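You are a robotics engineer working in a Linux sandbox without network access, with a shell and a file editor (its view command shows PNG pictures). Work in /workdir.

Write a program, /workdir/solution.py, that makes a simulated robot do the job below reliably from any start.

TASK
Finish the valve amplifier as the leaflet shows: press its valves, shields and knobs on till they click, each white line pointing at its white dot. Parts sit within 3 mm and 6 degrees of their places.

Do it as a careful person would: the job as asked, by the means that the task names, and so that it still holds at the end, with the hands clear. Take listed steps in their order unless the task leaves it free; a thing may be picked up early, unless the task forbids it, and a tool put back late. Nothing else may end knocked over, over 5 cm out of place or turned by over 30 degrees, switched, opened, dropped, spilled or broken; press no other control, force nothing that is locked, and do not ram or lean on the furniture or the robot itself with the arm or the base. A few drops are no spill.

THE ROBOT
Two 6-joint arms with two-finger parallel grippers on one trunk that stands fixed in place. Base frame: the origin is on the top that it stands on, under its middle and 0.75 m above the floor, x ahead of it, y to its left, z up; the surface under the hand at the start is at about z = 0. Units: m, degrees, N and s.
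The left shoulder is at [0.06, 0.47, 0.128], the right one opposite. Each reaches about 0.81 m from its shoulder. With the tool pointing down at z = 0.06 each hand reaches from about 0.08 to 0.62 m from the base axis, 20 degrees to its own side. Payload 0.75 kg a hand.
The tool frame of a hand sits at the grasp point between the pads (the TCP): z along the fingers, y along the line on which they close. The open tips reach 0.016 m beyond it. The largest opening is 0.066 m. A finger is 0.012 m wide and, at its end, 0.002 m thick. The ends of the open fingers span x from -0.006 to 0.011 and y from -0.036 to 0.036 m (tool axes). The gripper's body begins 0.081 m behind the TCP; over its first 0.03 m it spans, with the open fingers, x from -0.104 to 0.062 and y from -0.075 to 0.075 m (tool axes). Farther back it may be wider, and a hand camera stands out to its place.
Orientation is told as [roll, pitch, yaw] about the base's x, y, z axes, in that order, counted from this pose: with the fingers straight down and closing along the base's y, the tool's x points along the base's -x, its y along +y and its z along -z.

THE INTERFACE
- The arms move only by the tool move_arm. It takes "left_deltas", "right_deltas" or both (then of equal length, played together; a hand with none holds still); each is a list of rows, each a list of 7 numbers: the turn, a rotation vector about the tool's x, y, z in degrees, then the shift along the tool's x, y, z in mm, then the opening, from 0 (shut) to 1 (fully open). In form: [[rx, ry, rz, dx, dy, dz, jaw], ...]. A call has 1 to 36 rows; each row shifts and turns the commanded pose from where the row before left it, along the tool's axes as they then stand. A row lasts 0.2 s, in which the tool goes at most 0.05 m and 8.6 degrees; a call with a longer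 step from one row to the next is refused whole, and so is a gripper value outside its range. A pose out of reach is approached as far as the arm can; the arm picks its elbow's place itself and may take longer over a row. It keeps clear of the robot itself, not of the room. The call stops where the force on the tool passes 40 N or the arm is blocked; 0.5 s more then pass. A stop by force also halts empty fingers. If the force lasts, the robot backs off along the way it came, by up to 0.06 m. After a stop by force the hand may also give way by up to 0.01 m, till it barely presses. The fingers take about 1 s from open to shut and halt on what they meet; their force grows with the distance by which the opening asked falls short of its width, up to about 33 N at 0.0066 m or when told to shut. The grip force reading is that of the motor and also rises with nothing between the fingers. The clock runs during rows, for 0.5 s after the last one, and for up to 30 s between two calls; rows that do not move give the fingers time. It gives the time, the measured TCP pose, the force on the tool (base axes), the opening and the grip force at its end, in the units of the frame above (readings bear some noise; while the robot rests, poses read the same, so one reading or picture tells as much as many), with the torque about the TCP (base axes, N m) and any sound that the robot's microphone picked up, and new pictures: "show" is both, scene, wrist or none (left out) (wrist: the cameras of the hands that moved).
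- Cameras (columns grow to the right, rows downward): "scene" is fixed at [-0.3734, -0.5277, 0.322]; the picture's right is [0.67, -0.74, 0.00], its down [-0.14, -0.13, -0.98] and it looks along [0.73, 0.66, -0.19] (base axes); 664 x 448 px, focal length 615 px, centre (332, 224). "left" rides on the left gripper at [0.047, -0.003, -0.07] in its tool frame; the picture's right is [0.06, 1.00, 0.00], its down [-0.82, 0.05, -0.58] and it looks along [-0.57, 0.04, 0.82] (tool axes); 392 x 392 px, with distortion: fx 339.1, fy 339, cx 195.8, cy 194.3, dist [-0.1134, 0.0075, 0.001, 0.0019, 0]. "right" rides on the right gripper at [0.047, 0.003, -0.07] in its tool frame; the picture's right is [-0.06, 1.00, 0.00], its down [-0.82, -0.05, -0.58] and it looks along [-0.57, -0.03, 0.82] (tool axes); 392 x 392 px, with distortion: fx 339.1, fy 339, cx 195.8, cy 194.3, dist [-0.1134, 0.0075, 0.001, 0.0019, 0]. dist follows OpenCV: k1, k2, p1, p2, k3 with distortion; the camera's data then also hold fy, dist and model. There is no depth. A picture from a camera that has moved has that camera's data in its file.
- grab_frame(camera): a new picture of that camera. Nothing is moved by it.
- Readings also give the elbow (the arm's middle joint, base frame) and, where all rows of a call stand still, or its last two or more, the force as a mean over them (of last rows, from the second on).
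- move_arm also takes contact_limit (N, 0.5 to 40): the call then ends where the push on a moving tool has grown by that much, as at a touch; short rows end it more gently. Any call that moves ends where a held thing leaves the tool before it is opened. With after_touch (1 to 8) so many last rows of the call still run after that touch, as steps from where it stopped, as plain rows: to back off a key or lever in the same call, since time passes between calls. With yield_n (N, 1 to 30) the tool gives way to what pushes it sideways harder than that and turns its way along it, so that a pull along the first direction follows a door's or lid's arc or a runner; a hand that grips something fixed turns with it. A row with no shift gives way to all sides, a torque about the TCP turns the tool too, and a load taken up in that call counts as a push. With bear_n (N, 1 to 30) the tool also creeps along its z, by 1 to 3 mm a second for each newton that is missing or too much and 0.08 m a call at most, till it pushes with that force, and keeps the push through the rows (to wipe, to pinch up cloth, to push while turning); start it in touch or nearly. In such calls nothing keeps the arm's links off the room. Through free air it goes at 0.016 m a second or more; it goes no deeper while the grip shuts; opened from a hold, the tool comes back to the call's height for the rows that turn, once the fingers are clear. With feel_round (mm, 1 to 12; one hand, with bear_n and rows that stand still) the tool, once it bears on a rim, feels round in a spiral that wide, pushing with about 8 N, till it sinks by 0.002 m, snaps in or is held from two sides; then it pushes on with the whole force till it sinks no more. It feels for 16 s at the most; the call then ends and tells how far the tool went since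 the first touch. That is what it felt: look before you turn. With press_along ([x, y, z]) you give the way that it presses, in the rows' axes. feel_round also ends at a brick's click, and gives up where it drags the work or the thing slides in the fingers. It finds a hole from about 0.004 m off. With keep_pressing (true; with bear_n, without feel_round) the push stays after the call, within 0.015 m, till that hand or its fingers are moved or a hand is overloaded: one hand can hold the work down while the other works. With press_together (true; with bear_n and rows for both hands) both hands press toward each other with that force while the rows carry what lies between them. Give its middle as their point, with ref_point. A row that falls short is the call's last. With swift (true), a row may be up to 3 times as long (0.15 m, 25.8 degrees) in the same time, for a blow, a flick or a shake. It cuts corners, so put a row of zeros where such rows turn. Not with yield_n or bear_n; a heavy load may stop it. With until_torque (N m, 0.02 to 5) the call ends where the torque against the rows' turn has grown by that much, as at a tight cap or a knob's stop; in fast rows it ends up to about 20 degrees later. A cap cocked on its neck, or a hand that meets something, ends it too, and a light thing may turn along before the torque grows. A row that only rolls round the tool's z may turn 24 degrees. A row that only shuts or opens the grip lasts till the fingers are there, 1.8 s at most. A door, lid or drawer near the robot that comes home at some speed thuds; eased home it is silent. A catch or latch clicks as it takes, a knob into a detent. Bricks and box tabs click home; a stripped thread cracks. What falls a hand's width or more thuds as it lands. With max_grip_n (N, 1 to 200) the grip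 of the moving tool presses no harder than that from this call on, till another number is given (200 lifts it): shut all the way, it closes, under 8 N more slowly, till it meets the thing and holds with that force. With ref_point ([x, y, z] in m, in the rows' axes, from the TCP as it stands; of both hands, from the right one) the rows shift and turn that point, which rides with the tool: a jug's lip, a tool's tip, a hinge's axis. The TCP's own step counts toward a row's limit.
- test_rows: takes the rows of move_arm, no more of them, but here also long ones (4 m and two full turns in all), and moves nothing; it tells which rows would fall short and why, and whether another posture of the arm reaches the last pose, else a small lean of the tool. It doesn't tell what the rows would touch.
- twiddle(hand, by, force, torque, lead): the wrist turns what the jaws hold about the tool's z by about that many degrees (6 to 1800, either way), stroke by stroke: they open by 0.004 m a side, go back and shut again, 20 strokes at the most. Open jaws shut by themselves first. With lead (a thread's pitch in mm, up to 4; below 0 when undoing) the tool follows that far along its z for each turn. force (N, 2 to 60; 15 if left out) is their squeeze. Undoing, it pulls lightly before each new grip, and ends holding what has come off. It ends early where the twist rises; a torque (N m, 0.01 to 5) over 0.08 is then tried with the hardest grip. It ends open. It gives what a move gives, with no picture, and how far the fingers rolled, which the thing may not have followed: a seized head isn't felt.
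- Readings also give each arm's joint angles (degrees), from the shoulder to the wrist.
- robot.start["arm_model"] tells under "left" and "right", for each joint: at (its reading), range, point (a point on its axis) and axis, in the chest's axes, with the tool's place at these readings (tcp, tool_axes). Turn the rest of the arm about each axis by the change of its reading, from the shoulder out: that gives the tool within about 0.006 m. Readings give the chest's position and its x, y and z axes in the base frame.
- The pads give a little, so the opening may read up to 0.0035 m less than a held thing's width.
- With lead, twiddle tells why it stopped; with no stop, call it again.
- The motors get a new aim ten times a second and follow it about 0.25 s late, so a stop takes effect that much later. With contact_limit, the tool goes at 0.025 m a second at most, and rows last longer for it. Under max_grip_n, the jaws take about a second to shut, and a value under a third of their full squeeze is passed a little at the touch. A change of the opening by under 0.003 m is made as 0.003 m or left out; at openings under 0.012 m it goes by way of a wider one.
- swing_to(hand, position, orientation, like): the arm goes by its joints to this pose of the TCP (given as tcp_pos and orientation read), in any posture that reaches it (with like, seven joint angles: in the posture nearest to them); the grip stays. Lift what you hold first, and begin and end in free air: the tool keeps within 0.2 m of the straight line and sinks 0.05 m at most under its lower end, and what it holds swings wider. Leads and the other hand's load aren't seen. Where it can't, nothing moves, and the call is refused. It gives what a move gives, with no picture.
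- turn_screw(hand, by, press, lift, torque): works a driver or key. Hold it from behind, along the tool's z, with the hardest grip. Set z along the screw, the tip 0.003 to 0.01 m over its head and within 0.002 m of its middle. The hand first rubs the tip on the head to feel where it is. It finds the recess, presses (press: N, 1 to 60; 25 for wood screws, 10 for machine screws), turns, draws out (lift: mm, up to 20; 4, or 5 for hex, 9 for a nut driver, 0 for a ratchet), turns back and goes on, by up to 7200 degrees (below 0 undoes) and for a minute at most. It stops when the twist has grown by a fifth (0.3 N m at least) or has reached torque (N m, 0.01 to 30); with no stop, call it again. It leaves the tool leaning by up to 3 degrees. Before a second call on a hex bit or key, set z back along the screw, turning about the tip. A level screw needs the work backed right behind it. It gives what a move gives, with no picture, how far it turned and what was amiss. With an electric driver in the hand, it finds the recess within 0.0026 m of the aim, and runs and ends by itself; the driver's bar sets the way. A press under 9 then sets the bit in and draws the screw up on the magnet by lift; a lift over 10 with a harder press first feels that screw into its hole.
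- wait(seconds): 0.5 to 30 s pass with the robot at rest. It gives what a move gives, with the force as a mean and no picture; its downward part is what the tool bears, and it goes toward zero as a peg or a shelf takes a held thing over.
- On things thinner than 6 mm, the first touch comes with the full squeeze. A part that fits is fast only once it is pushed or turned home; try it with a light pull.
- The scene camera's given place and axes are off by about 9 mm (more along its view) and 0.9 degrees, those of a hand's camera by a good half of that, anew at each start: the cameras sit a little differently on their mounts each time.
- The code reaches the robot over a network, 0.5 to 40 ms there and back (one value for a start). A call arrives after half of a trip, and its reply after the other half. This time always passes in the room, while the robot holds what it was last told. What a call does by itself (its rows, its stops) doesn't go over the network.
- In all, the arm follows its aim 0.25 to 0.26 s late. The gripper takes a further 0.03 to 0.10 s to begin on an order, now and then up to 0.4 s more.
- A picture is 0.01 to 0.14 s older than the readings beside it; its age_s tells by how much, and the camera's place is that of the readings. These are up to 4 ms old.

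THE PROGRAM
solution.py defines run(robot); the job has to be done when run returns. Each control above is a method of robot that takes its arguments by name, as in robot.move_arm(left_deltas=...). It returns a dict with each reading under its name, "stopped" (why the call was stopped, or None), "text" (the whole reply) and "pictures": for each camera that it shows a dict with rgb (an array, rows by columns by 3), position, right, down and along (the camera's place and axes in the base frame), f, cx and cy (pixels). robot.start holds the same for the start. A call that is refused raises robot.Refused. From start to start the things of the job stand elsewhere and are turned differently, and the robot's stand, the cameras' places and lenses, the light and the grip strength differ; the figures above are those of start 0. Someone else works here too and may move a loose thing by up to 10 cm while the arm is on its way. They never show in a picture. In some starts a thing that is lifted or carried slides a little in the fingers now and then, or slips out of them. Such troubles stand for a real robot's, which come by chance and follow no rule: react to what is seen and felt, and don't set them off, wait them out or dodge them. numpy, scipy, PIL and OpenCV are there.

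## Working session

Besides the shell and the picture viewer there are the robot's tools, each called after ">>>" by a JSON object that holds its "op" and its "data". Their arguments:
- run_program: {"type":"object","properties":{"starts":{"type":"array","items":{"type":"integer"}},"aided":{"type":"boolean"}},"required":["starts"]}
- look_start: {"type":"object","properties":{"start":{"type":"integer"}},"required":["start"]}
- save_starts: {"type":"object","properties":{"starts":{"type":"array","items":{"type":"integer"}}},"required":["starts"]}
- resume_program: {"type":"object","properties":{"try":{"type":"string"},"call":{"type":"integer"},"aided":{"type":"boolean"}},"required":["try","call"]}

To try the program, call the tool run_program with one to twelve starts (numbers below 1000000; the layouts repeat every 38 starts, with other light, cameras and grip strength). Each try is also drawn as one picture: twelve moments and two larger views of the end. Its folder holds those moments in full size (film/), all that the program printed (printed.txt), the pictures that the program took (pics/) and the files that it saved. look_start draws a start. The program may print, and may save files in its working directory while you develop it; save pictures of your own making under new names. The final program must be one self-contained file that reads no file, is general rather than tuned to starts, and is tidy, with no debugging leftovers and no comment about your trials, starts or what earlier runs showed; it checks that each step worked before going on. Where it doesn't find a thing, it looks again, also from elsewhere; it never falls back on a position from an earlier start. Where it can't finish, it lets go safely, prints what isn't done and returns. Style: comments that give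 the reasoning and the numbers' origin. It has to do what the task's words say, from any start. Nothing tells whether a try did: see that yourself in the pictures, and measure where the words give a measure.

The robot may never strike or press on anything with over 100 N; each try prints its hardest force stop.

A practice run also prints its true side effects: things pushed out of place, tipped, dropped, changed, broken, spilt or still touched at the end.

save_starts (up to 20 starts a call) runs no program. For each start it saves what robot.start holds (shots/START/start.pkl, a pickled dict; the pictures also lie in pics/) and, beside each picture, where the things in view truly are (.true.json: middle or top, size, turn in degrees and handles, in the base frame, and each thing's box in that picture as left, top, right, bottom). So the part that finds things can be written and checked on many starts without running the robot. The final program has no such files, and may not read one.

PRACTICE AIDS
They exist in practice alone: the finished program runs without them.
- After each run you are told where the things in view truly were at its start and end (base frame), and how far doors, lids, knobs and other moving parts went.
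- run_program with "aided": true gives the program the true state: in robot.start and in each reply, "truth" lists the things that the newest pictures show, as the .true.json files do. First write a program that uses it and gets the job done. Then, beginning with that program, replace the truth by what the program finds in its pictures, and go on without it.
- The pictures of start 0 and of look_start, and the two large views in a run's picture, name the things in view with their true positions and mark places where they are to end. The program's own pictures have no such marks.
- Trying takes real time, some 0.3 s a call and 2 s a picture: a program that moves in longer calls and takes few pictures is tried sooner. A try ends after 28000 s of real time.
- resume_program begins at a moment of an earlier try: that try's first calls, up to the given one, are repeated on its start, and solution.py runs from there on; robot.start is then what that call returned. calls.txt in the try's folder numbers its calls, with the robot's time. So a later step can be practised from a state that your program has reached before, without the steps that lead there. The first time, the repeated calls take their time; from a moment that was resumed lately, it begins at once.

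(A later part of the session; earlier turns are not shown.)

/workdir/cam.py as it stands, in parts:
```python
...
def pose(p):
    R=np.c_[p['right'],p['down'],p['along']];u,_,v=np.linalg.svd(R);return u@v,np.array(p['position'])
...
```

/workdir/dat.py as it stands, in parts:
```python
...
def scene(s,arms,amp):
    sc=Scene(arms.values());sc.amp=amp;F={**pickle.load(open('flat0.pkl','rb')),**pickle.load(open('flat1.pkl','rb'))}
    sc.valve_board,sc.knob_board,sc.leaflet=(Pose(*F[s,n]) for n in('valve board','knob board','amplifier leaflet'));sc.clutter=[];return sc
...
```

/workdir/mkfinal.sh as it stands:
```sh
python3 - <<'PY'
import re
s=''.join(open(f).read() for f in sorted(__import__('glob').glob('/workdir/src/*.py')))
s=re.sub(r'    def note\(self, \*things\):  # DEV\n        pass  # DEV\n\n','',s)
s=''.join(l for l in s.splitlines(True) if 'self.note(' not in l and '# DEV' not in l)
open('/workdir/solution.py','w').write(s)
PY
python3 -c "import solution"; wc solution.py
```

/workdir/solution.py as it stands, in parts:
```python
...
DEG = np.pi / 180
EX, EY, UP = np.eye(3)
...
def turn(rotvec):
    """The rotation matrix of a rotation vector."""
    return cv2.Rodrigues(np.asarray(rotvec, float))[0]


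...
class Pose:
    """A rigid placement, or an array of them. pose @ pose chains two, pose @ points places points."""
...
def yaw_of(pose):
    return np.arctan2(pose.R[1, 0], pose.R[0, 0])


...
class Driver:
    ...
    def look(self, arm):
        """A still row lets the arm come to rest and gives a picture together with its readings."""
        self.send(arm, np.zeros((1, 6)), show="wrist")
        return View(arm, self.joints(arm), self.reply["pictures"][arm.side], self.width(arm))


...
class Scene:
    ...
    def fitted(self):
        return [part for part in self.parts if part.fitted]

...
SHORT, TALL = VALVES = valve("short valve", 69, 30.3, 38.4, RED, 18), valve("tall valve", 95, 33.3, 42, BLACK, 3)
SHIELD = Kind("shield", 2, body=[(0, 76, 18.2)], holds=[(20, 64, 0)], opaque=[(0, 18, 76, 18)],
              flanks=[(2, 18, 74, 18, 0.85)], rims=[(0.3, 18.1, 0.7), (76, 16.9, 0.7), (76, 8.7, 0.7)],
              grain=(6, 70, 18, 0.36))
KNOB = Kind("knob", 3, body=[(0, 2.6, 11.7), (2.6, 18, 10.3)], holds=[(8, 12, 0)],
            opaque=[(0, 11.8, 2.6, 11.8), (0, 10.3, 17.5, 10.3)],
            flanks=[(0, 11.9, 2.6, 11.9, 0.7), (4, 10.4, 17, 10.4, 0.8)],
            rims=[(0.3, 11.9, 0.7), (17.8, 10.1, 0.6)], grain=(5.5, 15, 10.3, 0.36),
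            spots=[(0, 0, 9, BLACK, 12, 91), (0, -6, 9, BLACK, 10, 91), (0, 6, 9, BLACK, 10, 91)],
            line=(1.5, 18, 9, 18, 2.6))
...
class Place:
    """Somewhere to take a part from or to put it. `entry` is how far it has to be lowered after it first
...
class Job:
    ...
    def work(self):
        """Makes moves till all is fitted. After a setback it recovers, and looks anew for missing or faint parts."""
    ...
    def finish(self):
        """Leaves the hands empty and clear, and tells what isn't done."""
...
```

>>> {"op": "run_program", "data": {"starts": [261,250,253,201,211,228], "aided": true}}

```text
start 261: the program ran to its end; ended at 1293 s after 613 calls; force stops 0; side effects: none; picture: runs/051_start261/film.png
truly, at the start (base frame, m): valve amplifier middle [0.299, 0.068, 0.051], turned -91.0 degrees; short valve middle [0.26, 0.296, 0.045], turned -90.0 degrees; short valve middle [0.205, 0.265, 0.02], turned -172.0 degrees; tall valve middle [0.33, 0.296, 0.058], turned -90.0 degrees; tall valve middle [0.33, 0.234, 0.058], turned -90.0 degrees; valve shield middle [0.316, -0.119, 0.026], turned 162.0 degrees; valve shield middle [0.333, -0.201, 0.026], turned 152.0 degrees; pointer knob middle [0.217, -0.088, 0.009], turned -42.0 degrees; pointer knob middle [0.262, -0.186, 0.017], turned -93.0 degrees; pointer knob middle [0.213, -0.222, 0.017], turned -77.0 degrees; valve board middle [0.295, 0.265, 0.012], turned -90.0 degrees; knob board middle [0.258, -0.171, 0.004], turned -77.0 degrees; amplifier leaflet middle [0.574, 0.146, 0.133], turned -87.0 degrees; red plug middle [0.262, -0.291, 0.007], turned 90.0 degrees; red patch lead middle [0.391, -0.312, 0.003]; red plug middle [0.262, -0.333, 0.007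], turned 90.0 degrees
truly, at the end (base frame, m): valve amplifier middle [0.299, 0.068, 0.051], turned -91.0 degrees; short valve middle [0.298, 0.143, 0.086], turned -90.0 degrees; short valve middle [0.297, 0.093, 0.086], turned -91.0 degrees; tall valve middle [0.296, -0.007, 0.099], turned -91.0 degrees; tall valve middle [0.297, 0.042, 0.099], turned -91.0 degrees; valve shield middle [0.298, 0.143, 0.088], turned 75.0 degrees; valve shield middle [0.297, 0.093, 0.088], turned -60.0 degrees; pointer knob middle [0.217, -0.088, 0.009], turned -42.0 degrees; pointer knob middle [0.262, -0.186, 0.017], turned -93.0 degrees; pointer knob middle [0.213, -0.222, 0.017], turned -77.0 degrees; synthesizer tune knob middle [0.358, -0.496, 0.064], turned to 135.0 degrees (shut 0.0, open 270.0); synthesizer speed knob middle [0.358, -0.552, 0.064], turned to 135.0 degrees (shut 0.0, open 270.0); synthesizer decay knob middle [0.358, -0.608, 0.064], turned to 135.0 degrees (shut 0.0, open 270.0); patch synthesizer middle [0.302, -0.58, 0.029], turned -90.0 degrees; orange t-shirt middle [0.385, 0.519, 0.034], its own corners (two of the hem, then the upper outer ends) [[0.464, 0.523, 0.001], [0.394, 0.511, 0.001], [0.331, 0.614, 0.001], [0.438, 0.457, 0.001]], the middle of its top edge [0.304, 0.531, 0.01], 17% lying open; green plug middle [0.262, -0.416, 0.007], turned 90.0 degrees
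truly, parts that move: synthesizer speed knob turns from 0 (shut) to 270 (open) degrees: 135 at the start, 135 to 135 on the way, 135 at the end; synthesizer decay knob turns from 0 (shut) to 270 (open) degrees: 135 at the start, 135 to 135 on the way, 135 at the end; synthesizer level knob turns from 0 (shut) to 270 (open) degrees: 135 at the start, 135 to 135 on the way, 135 at the end; synthesizer tune knob turns from 0 (shut) to 270 (open) degrees: 135 at the start, 135 to 135 on the way, 135 at the end
1117 pushed shield snaps 5 pops 0
1278 pushed shield snaps 6 pops 0

start 250: the program ran to its end; ended at 1581 s after 775 calls; force stops 0; side effects: none; picture: runs/051_start250/film.png
truly, at the start (base frame, m): valve amplifier middle [0.314, 0.048, 0.051], turned 2.0 degrees; short valve middle [0.23, 0.343, 0.015], turned -103.0 degrees; short valve middle [0.234, 0.181, 0.015], turned -89.0 degrees; tall valve middle [0.47, 0.322, 0.015], turned -179.0 degrees; tall valve middle [0.33, 0.234, 0.058], turned -90.0 degrees; valve shield middle [0.356, -0.135, 0.046], turned -98.0 degrees; valve shield middle [0.323, -0.213, 0.026], turned 178.0 degrees; pointer knob middle [0.279, -0.101, 0.017], turned -65.0 degrees; pointer knob middle [0.29, -0.16, 0.017], turned -98.0 degrees; pointer knob middle [0.196, -0.182, 0.011], turned 65.0 degrees; knob board middle [0.302, -0.162, 0.004], turned -98.0 degrees; valve board middle [0.295, 0.265, 0.012], turned -90.0 degrees; red plug middle [0.262, -0.291, 0.007], turned 90.0 degrees; red patch lead middle [0.392, -0.312, 0.003]; red plug middle [0.262, -0.333, 0.007], turned 90.0 degrees; green plug middle [0.262, -0.374, 0.007], turned 90.0 degrees
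truly, at the end (base frame, m): valve amplifier middle [0.314, 0.048, 0.051], turned 2.0 degrees; short valve middle [0.289, 0.045, 0.086], turned -1.0 degrees; short valve middle [0.239, 0.044, 0.086], turned 2.0 degrees; tall valve middle [0.389, 0.049, 0.099], turned 3.0 degrees; tall valve middle [0.34, 0.047, 0.099], turned 3.0 degrees; valve shield middle [0.289, 0.045, 0.088], turned -81.0 degrees; valve shield middle [0.239, 0.043, 0.088], turned -114.0 degrees; pointer knob middle [0.279, -0.101, 0.017], turned -65.0 degrees; pointer knob middle [0.29, -0.16, 0.017], turned -98.0 degrees; pointer knob middle [0.196, -0.182, 0.011], turned 65.0 degrees; synthesizer tune knob middle [0.358, -0.496, 0.064], turned to 135.0 degrees (shut 0.0, open 270.0); synthesizer speed knob middle [0.358, -0.552, 0.064], turned to 135.0 degrees (shut 0.0, open 270.0); synthesizer decay knob middle [0.358, -0.608, 0.064], turned to 135.0 degrees (shut 0.0, open 270.0); patch synthesizer middle [0.302, -0.58, 0.029], turned -90.0 degrees; orange t-shirt middle [0.384, 0.519, 0.034], its own corners (two of the hem, then the upper outer ends) [[0.464, 0.523, 0.001], [0.393, 0.511, 0.001], [0.331, 0.614, 0.001], [0.438, 0.458, 0.001]], the middle of its top edge [0.304, 0.531, 0.01], 17% lying open; green plug middle [0.262, -0.416, 0.007], turned 90.0 degrees
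truly, parts that move: synthesizer tune knob turns from 0 (shut) to 270 (open) degrees: 135 at the start, 135 to 135 on the way, 135 at the end; synthesizer speed knob turns from 0 (shut) to 270 (open) degrees: 135 at the start, 135 to 135 on the way, 135 at the end; synthesizer decay knob turns from 0 (shut) to 270 (open) degrees: 135 at the start, 135 to 135 on the way, 135 at the end
1418 pushed shield snaps 5 pops 0
Setback: a fitted part has popped out.
1571 pushed shield snaps 7 pops 1

start 253: the program ran to its end; ended at 1065 s after 525 calls; force stops 0; side effects: none; picture: runs/051_start253/film.png
truly, at the start (base frame, m): valve amplifier middle [0.312, 0.07, 0.051], turned 1.0 degrees; short valve middle [0.261, 0.276, 0.045], turned -89.0 degrees; short valve middle [0.262, 0.215, 0.045], turned -89.0 degrees; tall valve middle [0.331, 0.278, 0.058], turned -89.0 degrees; tall valve middle [0.332, 0.216, 0.058], turned -89.0 degrees; valve shield middle [0.428, -0.122, 0.019], turned -5.0 degrees; valve shield middle [0.388, -0.246, 0.018], turned -63.0 degrees; pointer knob middle [0.223, -0.13, 0.017], turned 148.0 degrees; pointer knob middle [0.312, -0.124, 0.017], turned 8.0 degrees; pointer knob middle [0.234, -0.201, 0.017], turned -96.0 degrees; knob board middle [0.293, -0.167, 0.004], turned -96.0 degrees; valve board middle [0.296, 0.246, 0.012], turned -89.0 degrees; amplifier leaflet middle [0.58, 0.086, 0.133], turned -90.0 degrees; red plug middle [0.262, -0.291, 0.007], turned 90.0 degrees; red patch lead middle [0.391, -0.312, 0.003]; red plug middle [0.262, -0.333, 0.007], turned 90.0 degrees
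truly, at the end (base frame, m): valve amplifier middle [0.312, 0.07, 0.051], turned 1.0 degrees; short valve middle [0.237, 0.068, 0.086], turned 1.0 degrees; short valve middle [0.287, 0.068, 0.086], turned 1.0 degrees; tall valve middle [0.338, 0.069, 0.099], turned 1.0 degrees; tall valve middle [0.387, 0.069, 0.099], turned 0.0 degrees; valve shield middle [0.287, 0.068, 0.088], turned 72.0 degrees; valve shield middle [0.237, 0.068, 0.088], turned -102.0 degrees; pointer knob middle [0.223, -0.13, 0.017], turned 148.0 degrees; pointer knob middle [0.312, -0.124, 0.017], turned 8.0 degrees; pointer knob middle [0.234, -0.201, 0.017], turned -96.0 degrees; synthesizer tune knob middle [0.358, -0.496, 0.064], turned to 135.0 degrees (shut 0.0, open 270.0); synthesizer speed knob middle [0.358, -0.552, 0.064], turned to 135.0 degrees (shut 0.0, open 270.0); synthesizer decay knob middle [0.358, -0.608, 0.064], turned to 135.0 degrees (shut 0.0, open 270.0); patch synthesizer middle [0.302, -0.58, 0.029], turned -90.0 degrees; orange t-shirt middle [0.385, 0.519, 0.034], its own corners (two of the hem, then the upper outer ends) [[0.464, 0.523, 0.001], [0.394, 0.511, 0.001], [0.331, 0.614, 0.001], [0.438, 0.457, 0.001]], the middle of its top edge [0.304, 0.531, 0.01], 17% lying open; green plug middle [0.262, -0.416, 0.007], turned 90.0 degrees
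truly, parts that move: synthesizer tune knob turns from 0 (shut) to 270 (open) degrees: 135 at the start, 135 to 135 on the way, 135 at the end; synthesizer speed knob turns from 0 (shut) to 270 (open) degrees: 135 at the start, 135 to 135 on the way, 135 at the end; synthesizer decay knob turns from 0 (shut) to 270 (open) degrees: 135 at the start, 135 to 135 on the way, 135 at the end
 815 pushed shield snaps 5 pops 0
1052 pushed shield snaps 6 pops 0

start 201: the program ran to its end; ended at 1138 s after 534 calls; force stops 0; side effects: none; picture: runs/051_start201/film.png
truly, at the start (base frame, m): valve amplifier middle [0.276, 0.06, 0.051], turned 13.0 degrees; short valve middle [0.244, 0.377, 0.015], turned 13.0 degrees; short valve middle [0.269, 0.241, 0.045], turned -87.0 degrees; tall valve middle [0.335, 0.306, 0.058], turned -87.0 degrees; tall valve middle [0.338, 0.244, 0.058], turned -87.0 degrees; valve shield middle [0.407, -0.143, 0.019], turned 154.0 degrees; valve shield middle [0.263, -0.2, 0.027], turned 140.0 degrees; pointer knob middle [0.209, -0.155, 0.017], turned 56.0 degrees; pointer knob middle [0.265, -0.095, 0.017], turned -164.0 degrees; pointer knob middle [0.207, -0.202, 0.017], turned -165.0 degrees; knob board middle [0.26, -0.149, 0.004], turned -101.0 degrees; amplifier leaflet middle [0.55, -0.015, 0.133], turned -97.0 degrees; valve board middle [0.302, 0.273, 0.012], turned -87.0 degrees; red plug middle [0.262, -0.291, 0.007], turned 90.0 degrees; red patch lead middle [0.392, -0.312, 0.003]; green plug middle [0.262, -0.374, 0.007], turned 90.0 degrees
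truly, at the end (base frame, m): valve amplifier middle [0.276, 0.06, 0.051], turned 13.0 degrees; short valve middle [0.252, 0.052, 0.086], turned 14.0 degrees; short valve middle [0.203, 0.041, 0.086], turned 14.0 degrees; tall valve middle [0.302, 0.064, 0.099], turned 13.0 degrees; tall valve middle [0.349, 0.075, 0.099], turned 14.0 degrees; valve shield middle [0.252, 0.052, 0.088], turned 123.0 degrees; valve shield middle [0.203, 0.041, 0.088], turned -76.0 degrees; pointer knob middle [0.209, -0.155, 0.017], turned 56.0 degrees; pointer knob middle [0.265, -0.095, 0.017], turned -164.0 degrees; pointer knob middle [0.207, -0.202, 0.017], turned -165.0 degrees; synthesizer tune knob middle [0.358, -0.496, 0.064], turned to 135.0 degrees (shut 0.0, open 270.0); synthesizer speed knob middle [0.358, -0.552, 0.064], turned to 135.0 degrees (shut 0.0, open 270.0); synthesizer decay knob middle [0.358, -0.608, 0.064], turned to 135.0 degrees (shut 0.0, open 270.0); patch synthesizer middle [0.302, -0.58, 0.029], turned -90.0 degrees; orange t-shirt middle [0.384, 0.519, 0.034], its own corners (two of the hem, then the upper outer ends) [[0.464, 0.523, 0.001], [0.393, 0.511, 0.001], [0.331, 0.614, 0.001], [0.438, 0.458, 0.001]], the middle of its top edge [0.304, 0.531, 0.01], 17% lying open; green plug middle [0.262, -0.416, 0.007], turned 90.0 degrees
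truly, parts that move: synthesizer tune knob turns from 0 (shut) to 270 (open) degrees: 135 at the start, 135 to 135 on the way, 135 at the end; synthesizer speed knob turns from 0 (shut) to 270 (open) degrees: 135 at the start, 135 to 135 on the way, 135 at the end; synthesizer decay knob turns from 0 (shut) to 270 (open) degrees: 135 at the start, 135 to 135 on the way, 135 at the end
 996 pushed shield snaps 5 pops 0
1128 pushed shield snaps 6 pops 0

start 211: the program ran to its end; ended at 1954 s after 905 calls; force stops 0; side effects: none; picture: runs/051_start211/film.png
truly, at the start (base frame, m): valve amplifier middle [0.305, 0.05, 0.051], turned -90.0 degrees; short valve middle [0.239, 0.414, 0.015], turned -79.0 degrees; short valve middle [0.26, 0.234, 0.045], turned -90.0 degrees; tall valve middle [0.341, 0.379, 0.015], turned 0.0 degrees; tall valve middle [0.341, 0.18, 0.049], turned -7.0 degrees; valve shield middle [0.353, -0.08, 0.018], turned 88.0 degrees; valve shield middle [0.279, -0.201, 0.026], turned 135.0 degrees; pointer knob middle [0.216, -0.088, 0.017], turned 89.0 degrees; pointer knob middle [0.269, -0.152, 0.017], turned -99.0 degrees; pointer knob middle [0.22, -0.185, 0.017], turned -99.0 degrees; knob board middle [0.281, -0.154, 0.004], turned -99.0 degrees; valve board middle [0.295, 0.265, 0.012], turned -90.0 degrees; red plug middle [0.262, -0.291, 0.007], turned 90.0 degrees; amplifier leaflet middle [0.538, 0.114, 0.133], turned -82.0 degrees; red patch lead middle [0.392, -0.312, 0.003]; red plug middle [0.262, -0.333, 0.007], turned 90.0 degrees
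truly, at the end (base frame, m): valve amplifier middle [0.305, 0.05, 0.051], turned -90.0 degrees; short valve middle [0.303, 0.075, 0.086], turned -89.0 degrees; short valve middle [0.303, 0.125, 0.086], turned -90.0 degrees; tall valve middle [0.303, -0.025, 0.099], turned -88.0 degrees; tall valve middle [0.303, 0.024, 0.099], turned -89.0 degrees; valve shield middle [0.303, 0.125, 0.088], turned 7.0 degrees; valve shield middle [0.303, 0.075, 0.088], turned -45.0 degrees; pointer knob middle [0.216, -0.089, 0.017], turned 88.0 degrees; pointer knob middle [0.269, -0.153, 0.017], turned -99.0 degrees; pointer knob middle [0.22, -0.186, 0.017], turned -99.0 degrees; synthesizer tune knob middle [0.358, -0.496, 0.064], turned to 135.0 degrees (shut 0.0, open 270.0); synthesizer speed knob middle [0.358, -0.552, 0.064], turned to 135.0 degrees (shut 0.0, open 270.0); synthesizer decay knob middle [0.358, -0.608, 0.064], turned to 135.0 degrees (shut 0.0, open 270.0); patch synthesizer middle [0.302, -0.58, 0.029], turned -90.0 degrees; orange t-shirt middle [0.384, 0.518, 0.033], its own corners (two of the hem, then the upper outer ends) [[0.464, 0.523, 0.001], [0.393, 0.511, 0.001], [0.331, 0.614, 0.001], [0.438, 0.458, 0.001]], the middle of its top edge [0.304, 0.531, 0.009], 17% lying open; green plug middle [0.262, -0.416, 0.007], turned 90.0 degrees
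truly, parts that move: synthesizer tune knob turns from 0 (shut) to 270 (open) degrees: 135 at the start, 135 to 135 on the way, 135 at the end; synthesizer speed knob turns from 0 (shut) to 270 (open) degrees: 135 at the start, 135 to 135 on the way, 135 at the end; synthesizer decay knob turns from 0 (shut) to 270 (open) degrees: 135 at the start, 135 to 135 on the way, 135 at the end
1594 pushed shield snaps 5 pops 0
1943 pushed shield snaps 6 pops 0

start 228: the program ran to its end; ended at 1366 s after 655 calls; force stops 0; side effects: none; picture: runs/051_start228/film.png
truly, at the start (base frame, m): valve amplifier middle [0.272, 0.054, 0.051], turned -92.0 degrees; short valve middle [0.186, 0.321, 0.015], turned 172.0 degrees; short valve middle [0.268, 0.238, 0.045], turned -95.0 degrees; tall valve middle [0.359, 0.426, 0.015], turned -106.0 degrees; tall valve middle [0.338, 0.232, 0.058], turned -95.0 degrees; valve shield middle [0.338, -0.159, 0.027], turned 156.0 degrees; valve shield middle [0.352, -0.262, 0.019], turned -90.0 degrees; pointer knob middle [0.207, -0.119, 0.017], turned -117.0 degrees; pointer knob middle [0.257, -0.117, 0.017], turned -168.0 degrees; pointer knob middle [0.223, -0.233, 0.017], turned -47.0 degrees; valve board middle [0.305, 0.266, 0.012], turned -95.0 degrees; amplifier leaflet middle [0.541, -0.011, 0.133], turned -92.0 degrees; knob board middle [0.274, -0.167, 0.004], turned -86.0 degrees; red plug middle [0.262, -0.291, 0.007], turned 90.0 degrees; red patch lead middle [0.392, -0.312, 0.003]; orange t-shirt middle [0.384, 0.519, 0.034], its own corners (two of the hem, then the upper outer ends) [[0.464, 0.523, 0.001], [0.393, 0.511, 0.001], [0.331, 0.614, 0.001], [0.438, 0.458, 0.001]], the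 middle of its top edge [0.304, 0.531, 0.01], 17% lying open
truly, at the end (base frame, m): valve amplifier middle [0.272, 0.054, 0.051], turned -92.0 degrees; short valve middle [0.271, 0.079, 0.086], turned -92.0 degrees; tall valve middle [0.267, -0.021, 0.099], turned -91.0 degrees; tall valve middle [0.269, 0.028, 0.099], turned -91.0 degrees; valve shield middle [0.271, 0.079, 0.088], turned 106.0 degrees; valve shield middle [0.273, 0.129, 0.088], turned -93.0 degrees; pointer knob middle [0.207, -0.119, 0.017], turned -117.0 degrees; pointer knob middle [0.257, -0.117, 0.017], turned -168.0 degrees; pointer knob middle [0.223, -0.233, 0.017], turned -47.0 degrees; synthesizer tune knob middle [0.358, -0.496, 0.064], turned to 135.0 degrees (shut 0.0, open 270.0); synthesizer speed knob middle [0.358, -0.552, 0.064], turned to 135.0 degrees (shut 0.0, open 270.0); synthesizer decay knob middle [0.358, -0.608, 0.064], turned to 135.0 degrees (shut 0.0, open 270.0); patch synthesizer middle [0.302, -0.58, 0.029], turned -90.0 degrees; orange t-shirt middle [0.384, 0.519, 0.034], its own corners (two of the hem, then the upper outer ends) [[0.464, 0.523, 0.001], [0.393, 0.511, 0.001], [0.331, 0.614, 0.001], [0.438, 0.458, 0.001]], the middle of its top edge [0.304, 0.531, 0.01], 17% lying open; green plug middle [0.262, -0.416, 0.007], turned 90.0 degrees; green plug middle [0.262, -0.374, 0.007], turned 90.0 degrees
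truly, parts that move: synthesizer tune knob turns from 0 (shut) to 270 (open) degrees: 135 at the start, 135 to 135 on the way, 135 at the end; synthesizer speed knob turns from 0 (shut) to 270 (open) degrees: 135 at the start, 135 to 135 on the way, 135 at the end; synthesizer decay knob turns from 0 (shut) to 270 (open) degrees: 135 at the start, 135 to 135 on the way, 135 at the end
1117 pushed shield snaps 5 pops 0
1355 pushed shield snaps 6 pops 0
```

```bash
cd /workdir && cat > x_pop.py <<'EOF'


class Lite(Job):
    on=0;pending=[];wrong=1
    def P(s,*a): print('%4.0f'%(s.driver.reply['clock']),*a,'s%d p%d'%(s.driver.snaps,s.driver.pops))
    def T(s,p):
        t=min([t for t in s.driver.reply.get('truth',[]) if t['name']==p.kind.name] or [None],key=lambda t:t and np.linalg.norm(p.pose.p-t['centre']))
        return t and (t['centre'][2],t['yaw'],t['tilt'])
    def note(s,w,*a):
        if s.on and w=='line': s.P('  L%.1f c%.2f'%(a[1]/DEG,a[2]),s.T(s.part))
        elif s.on and w=='slid': s.P('  ',w)
    def reseat(s,part,miss=0.0):
        s.on=1;s.P('reseat',part.kind.name,part.fitted[1],'amp %.1f'%(yaw_of(s.scene.amp)/DEG))
        try: super().reseat(part,miss)
        finally: s.on=0
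        s.driver.look(s.arm);s.P('after',s.T(part))
    def straighten(s,goal,spans,least):
        if s.part.kind is SHORT and not s.on:
            goal=Place(goal.pose@Pose(turn(UP*s.rng.choice([-7,7])*DEG)),goal.entry,True);goal.onward[1:]=np.inf
        super().straighten(goal,spans,least)
    def press(s,tool):
        if not(s.part and s.part.kind is SHORT and not s.on): super().press(tool)
    def push_home(s,part):
        if part.kind is SHORT and not part.fitted:
            s.excused+=1;s.pending.append(part);return 0
        h=super().push_home(part)
        if part.kind is not SHIELD: s.P('pushed',part.kind.name)
        return h
    def take_stock(s):
        todo=s.to_do()
        if todo and todo[0][0] is SHIELD:
            if s.wrong:
                s.wrong=0;s.excused-=1
                try: s.reseat([p for p in s.scene.parts if p.fitted==(TALL,3)][0])
                finally: s.excused+=1
            for p in s.pending[:]:
                if p.fitted[1]==todo[0][1]: s.pending.remove(p);s.excused-=1;s.worked_at=p.pose.p
        super().take_stock()
    def to_do(s): return [x for x in super().to_do() if x[0] is not KNOB]
def run(robot):
    j=Lite(robot);j.work();j.finish()
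EOF
cat src/*.py x_pop.py > solution.py && python3 -c "import solution"
```

```text
(no output)
```

>>> {"op": "run_program", "data": {"starts": [4,25,37,30,16,7], "aided": true}}

```text
start 4: the program ran to its end; ended at 1132 s after 572 calls; force stops 0; side effects: none; picture: runs/052_start4/film.png
truly, at the start (base frame, m): valve amplifier middle [0.306, 0.058, 0.051], turned -19.0 degrees; short valve middle [0.26, 0.296, 0.045], turned -90.0 degrees; short valve middle [0.26, 0.234, 0.045], turned -90.0 degrees; tall valve middle [0.33, 0.296, 0.058], turned -90.0 degrees; tall valve middle [0.33, 0.234, 0.058], turned -90.0 degrees; valve shield middle [0.361, -0.161, 0.046], turned -94.0 degrees; valve shield middle [0.356, -0.229, 0.046], turned -94.0 degrees; pointer knob middle [0.237, -0.163, 0.017], turned 163.0 degrees; pointer knob middle [0.297, -0.191, 0.017], turned -94.0 degrees; pointer knob middle [0.205, -0.204, 0.011], turned 89.0 degrees; knob board middle [0.309, -0.192, 0.004], turned -94.0 degrees; valve board middle [0.295, 0.265, 0.012], turned -90.0 degrees; amplifier leaflet middle [0.595, 0.032, 0.133], turned -85.0 degrees; red plug middle [0.262, -0.291, 0.007], turned 90.0 degrees; red patch lead middle [0.392, -0.312, 0.003]; red plug middle [0.262, -0.333, 0.007], turned 90.0 degrees
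truly, at the end (base frame, m): valve amplifier middle [0.306, 0.059, 0.051], turned -19.0 degrees; short valve middle [0.282, 0.065, 0.086], turned -21.0 degrees; short valve middle [0.234, 0.081, 0.086], turned -20.0 degrees; tall valve middle [0.376, 0.032, 0.099], turned -20.0 degrees; tall valve middle [0.33, 0.048, 0.099], turned -19.0 degrees; valve shield middle [0.282, 0.065, 0.088], turned -114.0 degrees; valve shield middle [0.234, 0.081, 0.088], turned -114.0 degrees; pointer knob middle [0.237, -0.163, 0.017], turned 163.0 degrees; pointer knob middle [0.297, -0.191, 0.017], turned -94.0 degrees; pointer knob middle [0.205, -0.204, 0.011], turned 89.0 degrees; synthesizer tune knob middle [0.358, -0.496, 0.064], turned to 135.0 degrees (shut 0.0, open 270.0); synthesizer speed knob middle [0.358, -0.552, 0.064], turned to 135.0 degrees (shut 0.0, open 270.0); synthesizer decay knob middle [0.358, -0.608, 0.064], turned to 135.0 degrees (shut 0.0, open 270.0); patch synthesizer middle [0.302, -0.58, 0.029], turned -90.0 degrees; green plug middle [0.262, -0.416, 0.007], turned 90.0 degrees; green plug middle [0.262, -0.374, 0.007], turned 90.0 degrees
truly, parts that move: synthesizer tune knob turns from 0 (shut) to 270 (open) degrees: 135 at the start, 135 to 135 on the way, 135 at the end; synthesizer speed knob turns from 0 (shut) to 270 (open) degrees: 135 at the start, 135 to 135 on the way, 135 at the end; synthesizer decay knob turns from 0 (shut) to 270 (open) degrees: 135 at the start, 135 to 135 on the way, 135 at the end
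 768 reseat tall valve 3 amp -19.2 s2 p0
 792   L3.3 c0.72 (0.1, -17.0, 0) s2 p1
 794   L0.0 c0.79 (0.102, -20.0, 0) s2 p1
 807 after (0.099, -20.0, 0) s3 p1
 812 reseat short valve 1 amp -19.2 s3 p1
 837   L8.8 c0.72 (0.087, -12.0, 1) s3 p1
 840   L-0.1 c0.76 (0.087, -21.0, 1) s3 p1
 853 after (0.086, -21.0, 0) s5 p2
 972 reseat short valve 0 amp -19.2 s6 p2
 991   L-6.4 c0.60 (0.087, -26.0, 0) s6 p2
 994   L-0.4 c0.55 (0.087, -20.0, 0) s6 p2
1006 after (0.086, -20.0, 0) s7 p2

start 25: the program ran to its end; ended at 1214 s after 605 calls; force stops 0; side effects: none; picture: runs/052_start25/film.png
truly, at the start (base frame, m): valve amplifier middle [0.312, 0.071, 0.051], turned 1.0 degrees; short valve middle [0.261, 0.277, 0.045], turned -89.0 degrees; short valve middle [0.262, 0.215, 0.045], turned -89.0 degrees; tall valve middle [0.331, 0.278, 0.058], turned -89.0 degrees; tall valve middle [0.332, 0.216, 0.058], turned -89.0 degrees; valve shield middle [0.428, -0.122, 0.019], turned -5.0 degrees; valve shield middle [0.388, -0.246, 0.018], turned -63.0 degrees; pointer knob middle [0.223, -0.13, 0.017], turned 148.0 degrees; pointer knob middle [0.312, -0.124, 0.017], turned 8.0 degrees; pointer knob middle [0.234, -0.201, 0.017], turned -96.0 degrees; valve board middle [0.296, 0.246, 0.012], turned -89.0 degrees; knob board middle [0.293, -0.167, 0.004], turned -96.0 degrees; red plug middle [0.262, -0.291, 0.007], turned 90.0 degrees; red patch lead middle [0.392, -0.312, 0.003]; amplifier leaflet middle [0.58, 0.087, 0.133], turned -90.0 degrees; red plug middle [0.262, -0.333, 0.007], turned 90.0 degrees
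truly, at the end (base frame, m): valve amplifier middle [0.312, 0.071, 0.051], turned 1.0 degrees; short valve middle [0.237, 0.068, 0.086], turned 4.0 degrees; short valve middle [0.287, 0.068, 0.086], turned 2.0 degrees; tall valve middle [0.338, 0.069, 0.099], turned 0.0 degrees; tall valve middle [0.387, 0.069, 0.099], turned 0.0 degrees; valve shield middle [0.287, 0.068, 0.088], turned 74.0 degrees; valve shield middle [0.237, 0.068, 0.088], turned 20.0 degrees; pointer knob middle [0.223, -0.13, 0.017], turned 148.0 degrees; pointer knob middle [0.312, -0.124, 0.017], turned 8.0 degrees; pointer knob middle [0.234, -0.201, 0.017], turned -96.0 degrees; synthesizer tune knob middle [0.358, -0.496, 0.064], turned to 135.0 degrees (shut 0.0, open 270.0); synthesizer speed knob middle [0.358, -0.552, 0.064], turned to 135.0 degrees (shut 0.0, open 270.0); synthesizer decay knob middle [0.358, -0.608, 0.064], turned to 135.0 degrees (shut 0.0, open 270.0); patch synthesizer middle [0.302, -0.58, 0.029], turned -90.0 degrees; green plug middle [0.262, -0.416, 0.007], turned 90.0 degrees; green plug middle [0.262, -0.374, 0.007], turned 90.0 degrees
truly, parts that move: synthesizer tune knob turns from 0 (shut) to 270 (open) degrees: 135 at the start, 135 to 135 on the way, 135 at the end; synthesizer speed knob turns from 0 (shut) to 270 (open) degrees: 135 at the start, 135 to 135 on the way, 135 at the end; synthesizer decay knob turns from 0 (shut) to 270 (open) degrees: 135 at the start, 135 to 135 on the way, 135 at the end
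 708 reseat tall valve 3 amp 0.4 s2 p0
 733   L0.1 c0.80 (0.099, 1.0, 0) s2 p0
 749 after (0.099, 0.0, 0) s2 p0
 754 reseat short valve 1 amp 0.4 s2 p0
 778   L5.2 c0.76 (0.087, 7.0, 1) s2 p0
 780   L0.2 c0.76 (0.087, 2.0, 1) s2 p0
 792 after (0.086, 2.0, 0) s3 p0
 927 reseat short valve 0 amp 0.4 s4 p0
 959   L-9.1 c0.38 (0.087, -5.0, 0) s4 p0
 962   L-0.4 c0.40 (0.087, 4.0, 0) s4 p0
 975 after (0.086, 4.0, 0) s5 p0

start 37: the program ran to its end; ended at 1407 s after 673 calls; force stops 0; side effects: none; picture: runs/052_start37/film.png
truly, at the start (base frame, m): valve amplifier middle [0.337, 0.037, 0.051], turned -91.0 degrees; short valve middle [0.26, 0.296, 0.045], turned -90.0 degrees; short valve middle [0.26, 0.234, 0.045], turned -90.0 degrees; tall valve middle [0.33, 0.296, 0.058], turned -90.0 degrees; tall valve middle [0.441, 0.244, 0.015], turned -179.0 degrees; valve shield middle [0.345, -0.128, 0.046], turned -90.0 degrees; valve shield middle [0.372, -0.21, 0.027], turned 67.0 degrees; pointer knob middle [0.24, -0.122, 0.017], turned -90.0 degrees; pointer knob middle [0.26, -0.165, 0.017], turned -13.0 degrees; pointer knob middle [0.241, -0.214, 0.017], turned 92.0 degrees; valve board middle [0.295, 0.265, 0.012], turned -90.0 degrees; knob board middle [0.295, -0.162, 0.004], turned -90.0 degrees; amplifier leaflet middle [0.573, 0.076, 0.133], turned -94.0 degrees; red plug middle [0.262, -0.291, 0.007], turned 90.0 degrees; red plug middle [0.262, -0.333, 0.007], turned 90.0 degrees; red patch lead middle [0.392, -0.312, 0.003]
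truly, at the end (base frame, m): valve amplifier middle [0.337, 0.037, 0.051], turned -91.0 degrees; short valve middle [0.336, 0.112, 0.086], turned -92.0 degrees; short valve middle [0.335, 0.062, 0.086], turned -92.0 degrees; tall valve middle [0.334, 0.011, 0.099], turned -91.0 degrees; tall valve middle [0.333, -0.038, 0.099], turned -92.0 degrees; valve shield middle [0.335, 0.062, 0.088], turned 180.0 degrees; valve shield middle [0.336, 0.112, 0.088], turned -118.0 degrees; pointer knob middle [0.24, -0.122, 0.017], turned -90.0 degrees; pointer knob middle [0.26, -0.165, 0.017], turned -13.0 degrees; pointer knob middle [0.241, -0.214, 0.017], turned 92.0 degrees; synthesizer tune knob middle [0.358, -0.496, 0.064], turned to 135.0 degrees (shut 0.0, open 270.0); synthesizer speed knob middle [0.358, -0.552, 0.064], turned to 135.0 degrees (shut 0.0, open 270.0); synthesizer decay knob middle [0.358, -0.608, 0.064], turned to 135.0 degrees (shut 0.0, open 270.0); patch synthesizer middle [0.302, -0.58, 0.029], turned -90.0 degrees; green plug middle [0.262, -0.416, 0.007], turned 90.0 degrees; orange t-shirt middle [0.384, 0.519, 0.034], its own corners (two of the hem, then the upper outer ends) [[0.464, 0.523, 0.001], [0.393, 0.511, 0.001], [0.331, 0.614, 0.001], [0.438, 0.458, 0.001]], the middle of its top edge [0.304, 0.531, 0.01], 17% lying open
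truly, parts that move: synthesizer tune knob turns from 0 (shut) to 270 (open) degrees: 135 at the start, 135 to 135 on the way, 135 at the end; synthesizer speed knob turns from 0 (shut) to 270 (open) degrees: 135 at the start, 135 to 135 on the way, 135 at the end; synthesizer decay knob turns from 0 (shut) to 270 (open) degrees: 135 at the start, 135 to 135 on the way, 135 at the end
 894 reseat tall valve 3 amp -91.4 s2 p0
 921   L-1.4 c0.82 (0.099, -92.0, 0) s2 p0
 924   L0.1 c0.83 (0.099, -92.0, 0) s2 p0
 927   L-0.0 c0.84 (0.099, -92.0, 0) s2 p0
 929   L0.0 c0.84 (0.099, -92.0, 0) s2 p0
 946 after (0.099, -92.0, 0) s3 p1
 952 reseat short valve 1 amp -91.4 s3 p1
 983   L-5.7 c0.87 (0.087, -98.0, 1) s3 p1
 986   L-0.2 c0.86 (0.087, -92.0, 0) s3 p1
 999 after (0.086, -92.0, 0) s4 p1
1133 reseat short valve 0 amp -91.4 s5 p1
1162   L-5.8 c0.76 (0.087, -98.0, 0) s5 p1
1165   L0.2 c0.80 (0.088, -92.0, 0) s5 p1
1177 after (0.086, -92.0, 0) s6 p1

start 30: the program ran to its end; ended at 1337 s after 672 calls; force stops 0; side effects: none; picture: runs/052_start30/film.png
truly, at the start (base frame, m): valve amplifier middle [0.351, 0.06, 0.051], turned 92.0 degrees; short valve middle [0.189, 0.397, 0.015], turned -74.0 degrees; short valve middle [0.177, 0.231, 0.015], turned -172.0 degrees; tall valve middle [0.33, 0.296, 0.058], turned -90.0 degrees; tall valve middle [0.33, 0.234, 0.058], turned -90.0 degrees; valve shield middle [0.368, -0.108, 0.026], turned 148.0 degrees; valve shield middle [0.343, -0.204, 0.046], turned -97.0 degrees; pointer knob middle [0.238, -0.158, 0.017], turned 176.0 degrees; pointer knob middle [0.314, -0.081, 0.011], turned -177.0 degrees; pointer knob middle [0.238, -0.198, 0.017], turned -97.0 degrees; valve board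 middle [0.295, 0.265, 0.012], turned -90.0 degrees; knob board middle [0.298, -0.164, 0.004], turned -97.0 degrees; amplifier leaflet middle [0.58, 0.135, 0.133], turned -95.0 degrees; red plug middle [0.262, -0.291, 0.007], turned 90.0 degrees; red patch lead middle [0.392, -0.312, 0.003]; red plug middle [0.262, -0.333, 0.007], turned 90.0 degrees
truly, at the end (base frame, m): valve amplifier middle [0.351, 0.06, 0.051], turned 92.0 degrees; short valve middle [0.354, 0.035, 0.086], turned 93.0 degrees; short valve middle [0.355, -0.015, 0.086], turned 90.0 degrees; tall valve middle [0.352, 0.086, 0.099], turned 92.0 degrees; tall valve middle [0.35, 0.135, 0.099], turned 93.0 degrees; valve shield middle [0.355, -0.015, 0.088], turned -35.0 degrees; valve shield middle [0.354, 0.035, 0.088], turned 10.0 degrees; pointer knob middle [0.238, -0.158, 0.017], turned 176.0 degrees; pointer knob middle [0.314, -0.081, 0.011], turned -177.0 degrees; pointer knob middle [0.238, -0.198, 0.017], turned -97.0 degrees; synthesizer tune knob middle [0.358, -0.496, 0.064], turned to 135.0 degrees (shut 0.0, open 270.0); synthesizer speed knob middle [0.358, -0.552, 0.064], turned to 135.0 degrees (shut 0.0, open 270.0); synthesizer decay knob middle [0.358, -0.608, 0.064], turned to 135.0 degrees (shut 0.0, open 270.0); patch synthesizer middle [0.302, -0.58, 0.029], turned -90.0 degrees; orange t-shirt middle [0.384, 0.519, 0.034], its own corners (two of the hem, then the upper outer ends) [[0.464, 0.523, 0.001], [0.393, 0.511, 0.001], [0.331, 0.614, 0.001], [0.438, 0.458, 0.001]], the middle of its top edge [0.304, 0.531, 0.01], 17% lying open; green plug middle [0.262, -0.416, 0.007], turned 90.0 degrees
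truly, parts that move: synthesizer tune knob turns from 0 (shut) to 270 (open) degrees: 135 at the start, 135 to 135 on the way, 135 at the end; synthesizer speed knob turns from 0 (shut) to 270 (open) degrees: 135 at the start, 135 to 135 on the way, 135 at the end; synthesizer decay knob turns from 0 (shut) to 270 (open) degrees: 135 at the start, 135 to 135 on the way, 135 at the end
 939 reseat tall valve 3 amp 91.3 s2 p0
 963   L-1.5 c0.76 (0.099, 91.0, 0) s2 p1
 966   L0.1 c0.82 (0.099, 93.0, 0) s2 p1
 978 after (0.099, 93.0, 0) s3 p1
 982 reseat short valve 1 amp 91.3 s3 p1
1007   L5.8 c0.68 (0.087, 99.0, 1) s3 p1
1010   L0.2 c0.71 (0.087, 93.0, 1) s3 p1
1021 after (0.086, 93.0, 0) s4 p1
1154 reseat short valve 0 amp 91.3 s5 p1
1189   L-5.7 c0.71 (0.087, 84.0, 0) s5 p1
1191   L-0.0 c0.72 (0.088, 90.0, 0) s5 p1
1205 after (0.086, 90.0, 0) s6 p1

start 16: the program ran to its end; ended at 1815 s after 929 calls; force stops 0; side effects: none; picture: runs/052_start16/film.png
truly, at the start (base frame, m): valve amplifier middle [0.271, 0.098, 0.051], turned 177.0 degrees; short valve middle [0.248, 0.403, 0.015], turned 87.0 degrees; short valve middle [0.181, 0.343, 0.015], turned -106.0 degrees; tall valve middle [0.33, 0.346, 0.058], turned -90.0 degrees; tall valve middle [0.489, 0.308, 0.015], turned 5.0 degrees; valve shield middle [0.386, -0.028, 0.019], turned 77.0 degrees; valve shield middle [0.324, -0.199, 0.018], turned -111.0 degrees; pointer knob middle [0.221, -0.091, 0.013], turned 165.0 degrees; pointer knob middle [0.312, -0.12, 0.017], turned 29.0 degrees; pointer knob middle [0.245, -0.13, 0.017], turned -75.0 degrees; valve board middle [0.295, 0.315, 0.012], turned -90.0 degrees; knob board middle [0.31, -0.106, 0.004], turned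 -98.0 degrees; amplifier leaflet middle [0.573, 0.037, 0.133], turned -92.0 degrees; red plug middle [0.262, -0.241, 0.007], turned 90.0 degrees; red patch lead middle [0.391, -0.262, 0.003]; red plug middle [0.262, -0.283, 0.007], turned 90.0 degrees
truly, at the end (base frame, m): valve amplifier middle [0.271, 0.098, 0.051], turned 177.0 degrees; short valve middle [0.296, 0.098, 0.086], turned 177.0 degrees; short valve middle [0.346, 0.096, 0.086], turned 175.0 degrees; tall valve middle [0.245, 0.101, 0.099], turned 177.0 degrees; tall valve middle [0.196, 0.104, 0.099], turned 178.0 degrees; valve shield middle [0.346, 0.096, 0.088], turned 107.0 degrees; valve shield middle [0.296, 0.098, 0.088], turned -31.0 degrees; pointer knob middle [0.221, -0.091, 0.013], turned 165.0 degrees; pointer knob middle [0.358, -0.084, 0.017], turned 28.0 degrees; pointer knob middle [0.245, -0.13, 0.017], turned -75.0 degrees; synthesizer tune knob middle [0.358, -0.446, 0.064], turned to 135.0 degrees (shut 0.0, open 270.0); synthesizer speed knob middle [0.358, -0.502, 0.064], turned to 135.0 degrees (shut 0.0, open 270.0); synthesizer decay knob middle [0.358, -0.558, 0.064], turned to 135.0 degrees (shut 0.0, open 270.0); patch synthesizer middle [0.302, -0.53, 0.029], turned -90.0 degrees; synthesizer level knob middle [0.358, -0.614, 0.064], turned to 135.0 degrees (shut 0.0, open 270.0); orange t-shirt middle [0.385, 0.569, 0.034], its own corners (two of the hem, then the upper outer ends) [[0.464, 0.573, 0.001], [0.394, 0.561, 0.001], [0.331, 0.664, 0.001], [0.438, 0.507, 0.001]], the middle of its top edge [0.304, 0.581, 0.01], 17% lying open
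truly, parts that move: synthesizer tune knob turns from 0 (shut) to 270 (open) degrees: 135 at the start, 135 to 135 on the way, 135 at the end; synthesizer speed knob turns from 0 (shut) to 270 (open) degrees: 135 at the start, 135 to 135 on the way, 135 at the end; synthesizer decay knob turns from 0 (shut) to 270 (open) degrees: 135 at the start, 135 to 135 on the way, 135 at the end; synthesizer level knob turns from 0 (shut) to 270 (open) degrees: 135 at the start, 135 to 135 on the way, 135 at the end
Setback: a tall valve has slid so that it can't be brought to its place.
1237 reseat tall valve 3 amp 177.2 s2 p0
1262   L2.3 c0.50 (0.099, 178.0, 0) s2 p0
1264   L-0.4 c0.52 (0.099, 178.0, 0) s2 p0
1267   L-1.0 c0.53 (0.099, 178.0, 0) s2 p0
1282 after (0.099, 178.0, 0) s2 p0
1287 reseat short valve 1 amp 177.2 s2 p0
1314   L7.0 c0.65 (0.087, -176.0, 0) s2 p0
1317   L0.0 c0.68 (0.087, 177.0, 0) s2 p0
1329 after (0.086, 177.0, 0) s3 p0
1606 reseat short valve 0 amp 177.2 s4 p0
1629   L8.2 c0.46 (0.087, -177.0, 0) s4 p0
1632   L0.6 c0.47 (0.087, 175.0, 0) s4 p0
1644 after (0.086, 175.0, 0) s5 p0

start 7: the program ran to its end; ended at 3257 s after 1425 calls; force stops 0; side effects: none; picture: runs/052_start7/film.png
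truly, at the start (base frame, m): valve amplifier middle [0.272, 0.005, 0.051], turned -4.0 degrees; short valve middle [0.288, 0.294, 0.015], turned 72.0 degrees; short valve middle [0.265, 0.114, 0.015], turned -94.0 degrees; tall valve middle [0.33, 0.246, 0.058], turned -90.0 degrees; tall valve middle [0.345, 0.124, 0.015], turned -120.0 degrees; valve shield middle [0.365, -0.115, 0.018], turned 94.0 degrees; valve shield middle [0.388, -0.291, 0.019], turned -92.0 degrees; pointer knob middle [0.212, -0.134, 0.011], turned 9.0 degrees; pointer knob middle [0.279, -0.156, 0.017], turned 11.0 degrees; pointer knob middle [0.219, -0.255, 0.017], turned 105.0 degrees; knob board middle [0.292, -0.214, 0.004], turned -86.0 degrees; valve board middle [0.295, 0.215, 0.012], turned -90.0 degrees; amplifier leaflet middle [0.558, 0.12, 0.133], turned -98.0 degrees; red plug middle [0.262, -0.341, 0.007], turned 90.0 degrees; red patch lead middle [0.391, -0.362, 0.003]; red plug middle [0.262, -0.383, 0.007], turned 90.0 degrees
truly, at the end (base frame, m): valve amplifier middle [0.272, 0.005, 0.051], turned -4.0 degrees; short valve middle [0.247, 0.004, 0.086], turned -6.0 degrees; short valve middle [0.197, 0.008, 0.086], turned -7.0 degrees; tall valve middle [0.298, 0.001, 0.099], turned -5.0 degrees; tall valve middle [0.347, -0.003, 0.099], turned -6.0 degrees; valve shield middle [0.197, 0.008, 0.088], turned 114.0 degrees; valve shield middle [0.247, 0.004, 0.088], turned -151.0 degrees; pointer knob middle [0.212, -0.134, 0.011], turned 9.0 degrees; pointer knob middle [0.279, -0.156, 0.017], turned 11.0 degrees; pointer knob middle [0.219, -0.255, 0.017], turned 105.0 degrees; synthesizer tune knob middle [0.358, -0.546, 0.064], turned to 135.0 degrees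 (shut 0.0, open 270.0); synthesizer speed knob middle [0.358, -0.602, 0.064], turned to 135.0 degrees (shut 0.0, open 270.0); orange t-shirt middle [0.385, 0.469, 0.034], its own corners (two of the hem, then the upper outer ends) [[0.464, 0.473, 0.001], [0.394, 0.461, 0.001], [0.331, 0.564, 0.001], [0.438, 0.407, 0.001]], the middle of its top edge [0.304, 0.481, 0.01], 17% lying open; green plug middle [0.262, -0.466, 0.007], turned 90.0 degrees; green plug middle [0.262, -0.424, 0.007], turned 90.0 degrees; red plug middle [0.262, -0.383, 0.007], turned 90.0 degrees
truly, parts that move: synthesizer tune knob turns from 0 (shut) to 270 (open) degrees: 135 at the start, 135 to 135 on the way, 135 at the end; synthesizer speed knob turns from 0 (shut) to 270 (open) degrees: 135 at the start, 135 to 135 on the way, 135 at the end; synthesizer decay knob turns from 0 (shut) to 270 (open) degrees: 135 at the start, 135 to 135 on the way, 135 at the end
2655 reseat tall valve 3 amp -4.4 s2 p0
2686   L-1.3 c0.78 (0.099, -6.0, 0) s2 p0
2688   L-0.0 c0.76 (0.099, -6.0, 0) s2 p0
2691   L-0.0 c0.76 (0.099, -6.0, 0) s2 p0
2694   L-0.0 c0.78 (0.099, -6.0, 0) s2 p0
2712 after (0.099, -6.0, 0) s2 p0
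2717 reseat short valve 1 amp -4.4 s2 p0
2741   L-5.6 c0.80 (0.087, -11.0, 1) s2 p0
2744   L-0.0 c0.80 (0.088, -6.0, 1) s2 p0
2757 after (0.086, -6.0, 0) s3 p0
2943 reseat short valve 0 amp -4.4 s4 p0
2978   L-4.3 c0.34 (0.088, -11.0, 1) s4 p0
2981   L0.2 c0.35 (0.088, -7.0, 1) s4 p0
2992 after (0.086, -7.0, 0) s5 p0
```

```bash
cd /workdir && sh mkfinal.sh && grep -n "note(\|DEV\|truth\|open(" solution.py; awk 'length>120' solution.py; cp solution.py final_053.py; rm -rf src_053; cp -r src src_053; diff final_048.py solution.py
```

```text
  2286  15521 117178 solution.py
153:    calibration found between these and the truth: 6 joint offsets, the shoulder's shift (3) and tilt (2),
1073:    """Climbs from rough poses, each within `doubt` of the truth if it is the right one, by random steps on
2120a2121,2136
>     def reseat(self, part, miss=0.0):
>         """Takes hold of a part in its place, turned by about `miss` as it is, and turns its line to the dot.
>         A valve is then pressed home."""
>         kind, goal = part.kind, goal_place(self.scene.amp, *part.fitted)
>         grips, holding = grip_grid(kind)
>         holding = holding + unseen_cost(kind, grips, self.arm.mount())
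>         arm, grip = best_grip(self.arms, self.scene.solids(part), part, grips, grip_spans(kind, grips), holding)
>         part.pose, spans = goal.pose @ Pose(turn(UP * miss)), grip_spans(kind, grip)
>         self.reach_for(arm, part.pose @ grip_poses(grip), spans[1])
>         self.grasp(part, grip)
>         self.straighten(goal, spans, -2 * MM)
>         self.relax()
>         if kind in VALVES and self.unheard() > 0:
>             self.press(self.driver.tool(arm))
>         self.release(goal.pose, spans[1])
> 
2123d2138
<         goal = goal_place(self.scene.amp, *knob.fitted)
2125c2140
<             knob.pose = goal.pose
---
>             knob.pose = goal_place(self.scene.amp, *knob.fitted).pose
2130,2138c2145
<             grips, holding = grip_grid(KNOB)
<             holding = holding + unseen_cost(KNOB, grips, self.arm.mount())
<             arm, grip = best_grip(self.arms, self.scene.solids(knob), knob, grips, grip_spans(KNOB, grips), holding)
<             knob.pose, spans = goal.pose @ Pose(turn(UP * miss)), grip_spans(KNOB, grip)
<             self.reach_for(arm, knob.pose @ grip_poses(grip), spans[1])
<             self.grasp(knob, grip)
<             self.straighten(goal, spans, -2 * MM)
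<             self.relax()
<             self.release(goal.pose, spans[1])
---
>             self.reseat(knob, miss)
2200c2207,2208
<         """Presses the parts near the last place of work till all clicks are accounted for."""
---
>         """Presses the parts near the last place of work till all clicks are accounted for. A valve at that very
>         place is the likeliest to have popped out; it may have turned as well, so its line is set first."""
2204,2206c2212,2216
<             if self.unheard() > 0 and part not in self.mended:
<                 self.mended.append(part)
<                 self.push_home(part)
---
>             suspect = part.kind in VALVES and np.linalg.norm(part.pose.p - self.worked_at) < part.kind.radius
>             for remedy in [self.reseat] * int(suspect) + [self.push_home]:
>                 if self.unheard() > 0 and (part, remedy) not in self.mended:
>                     self.mended.append((part, remedy))
>                     remedy(part)
```

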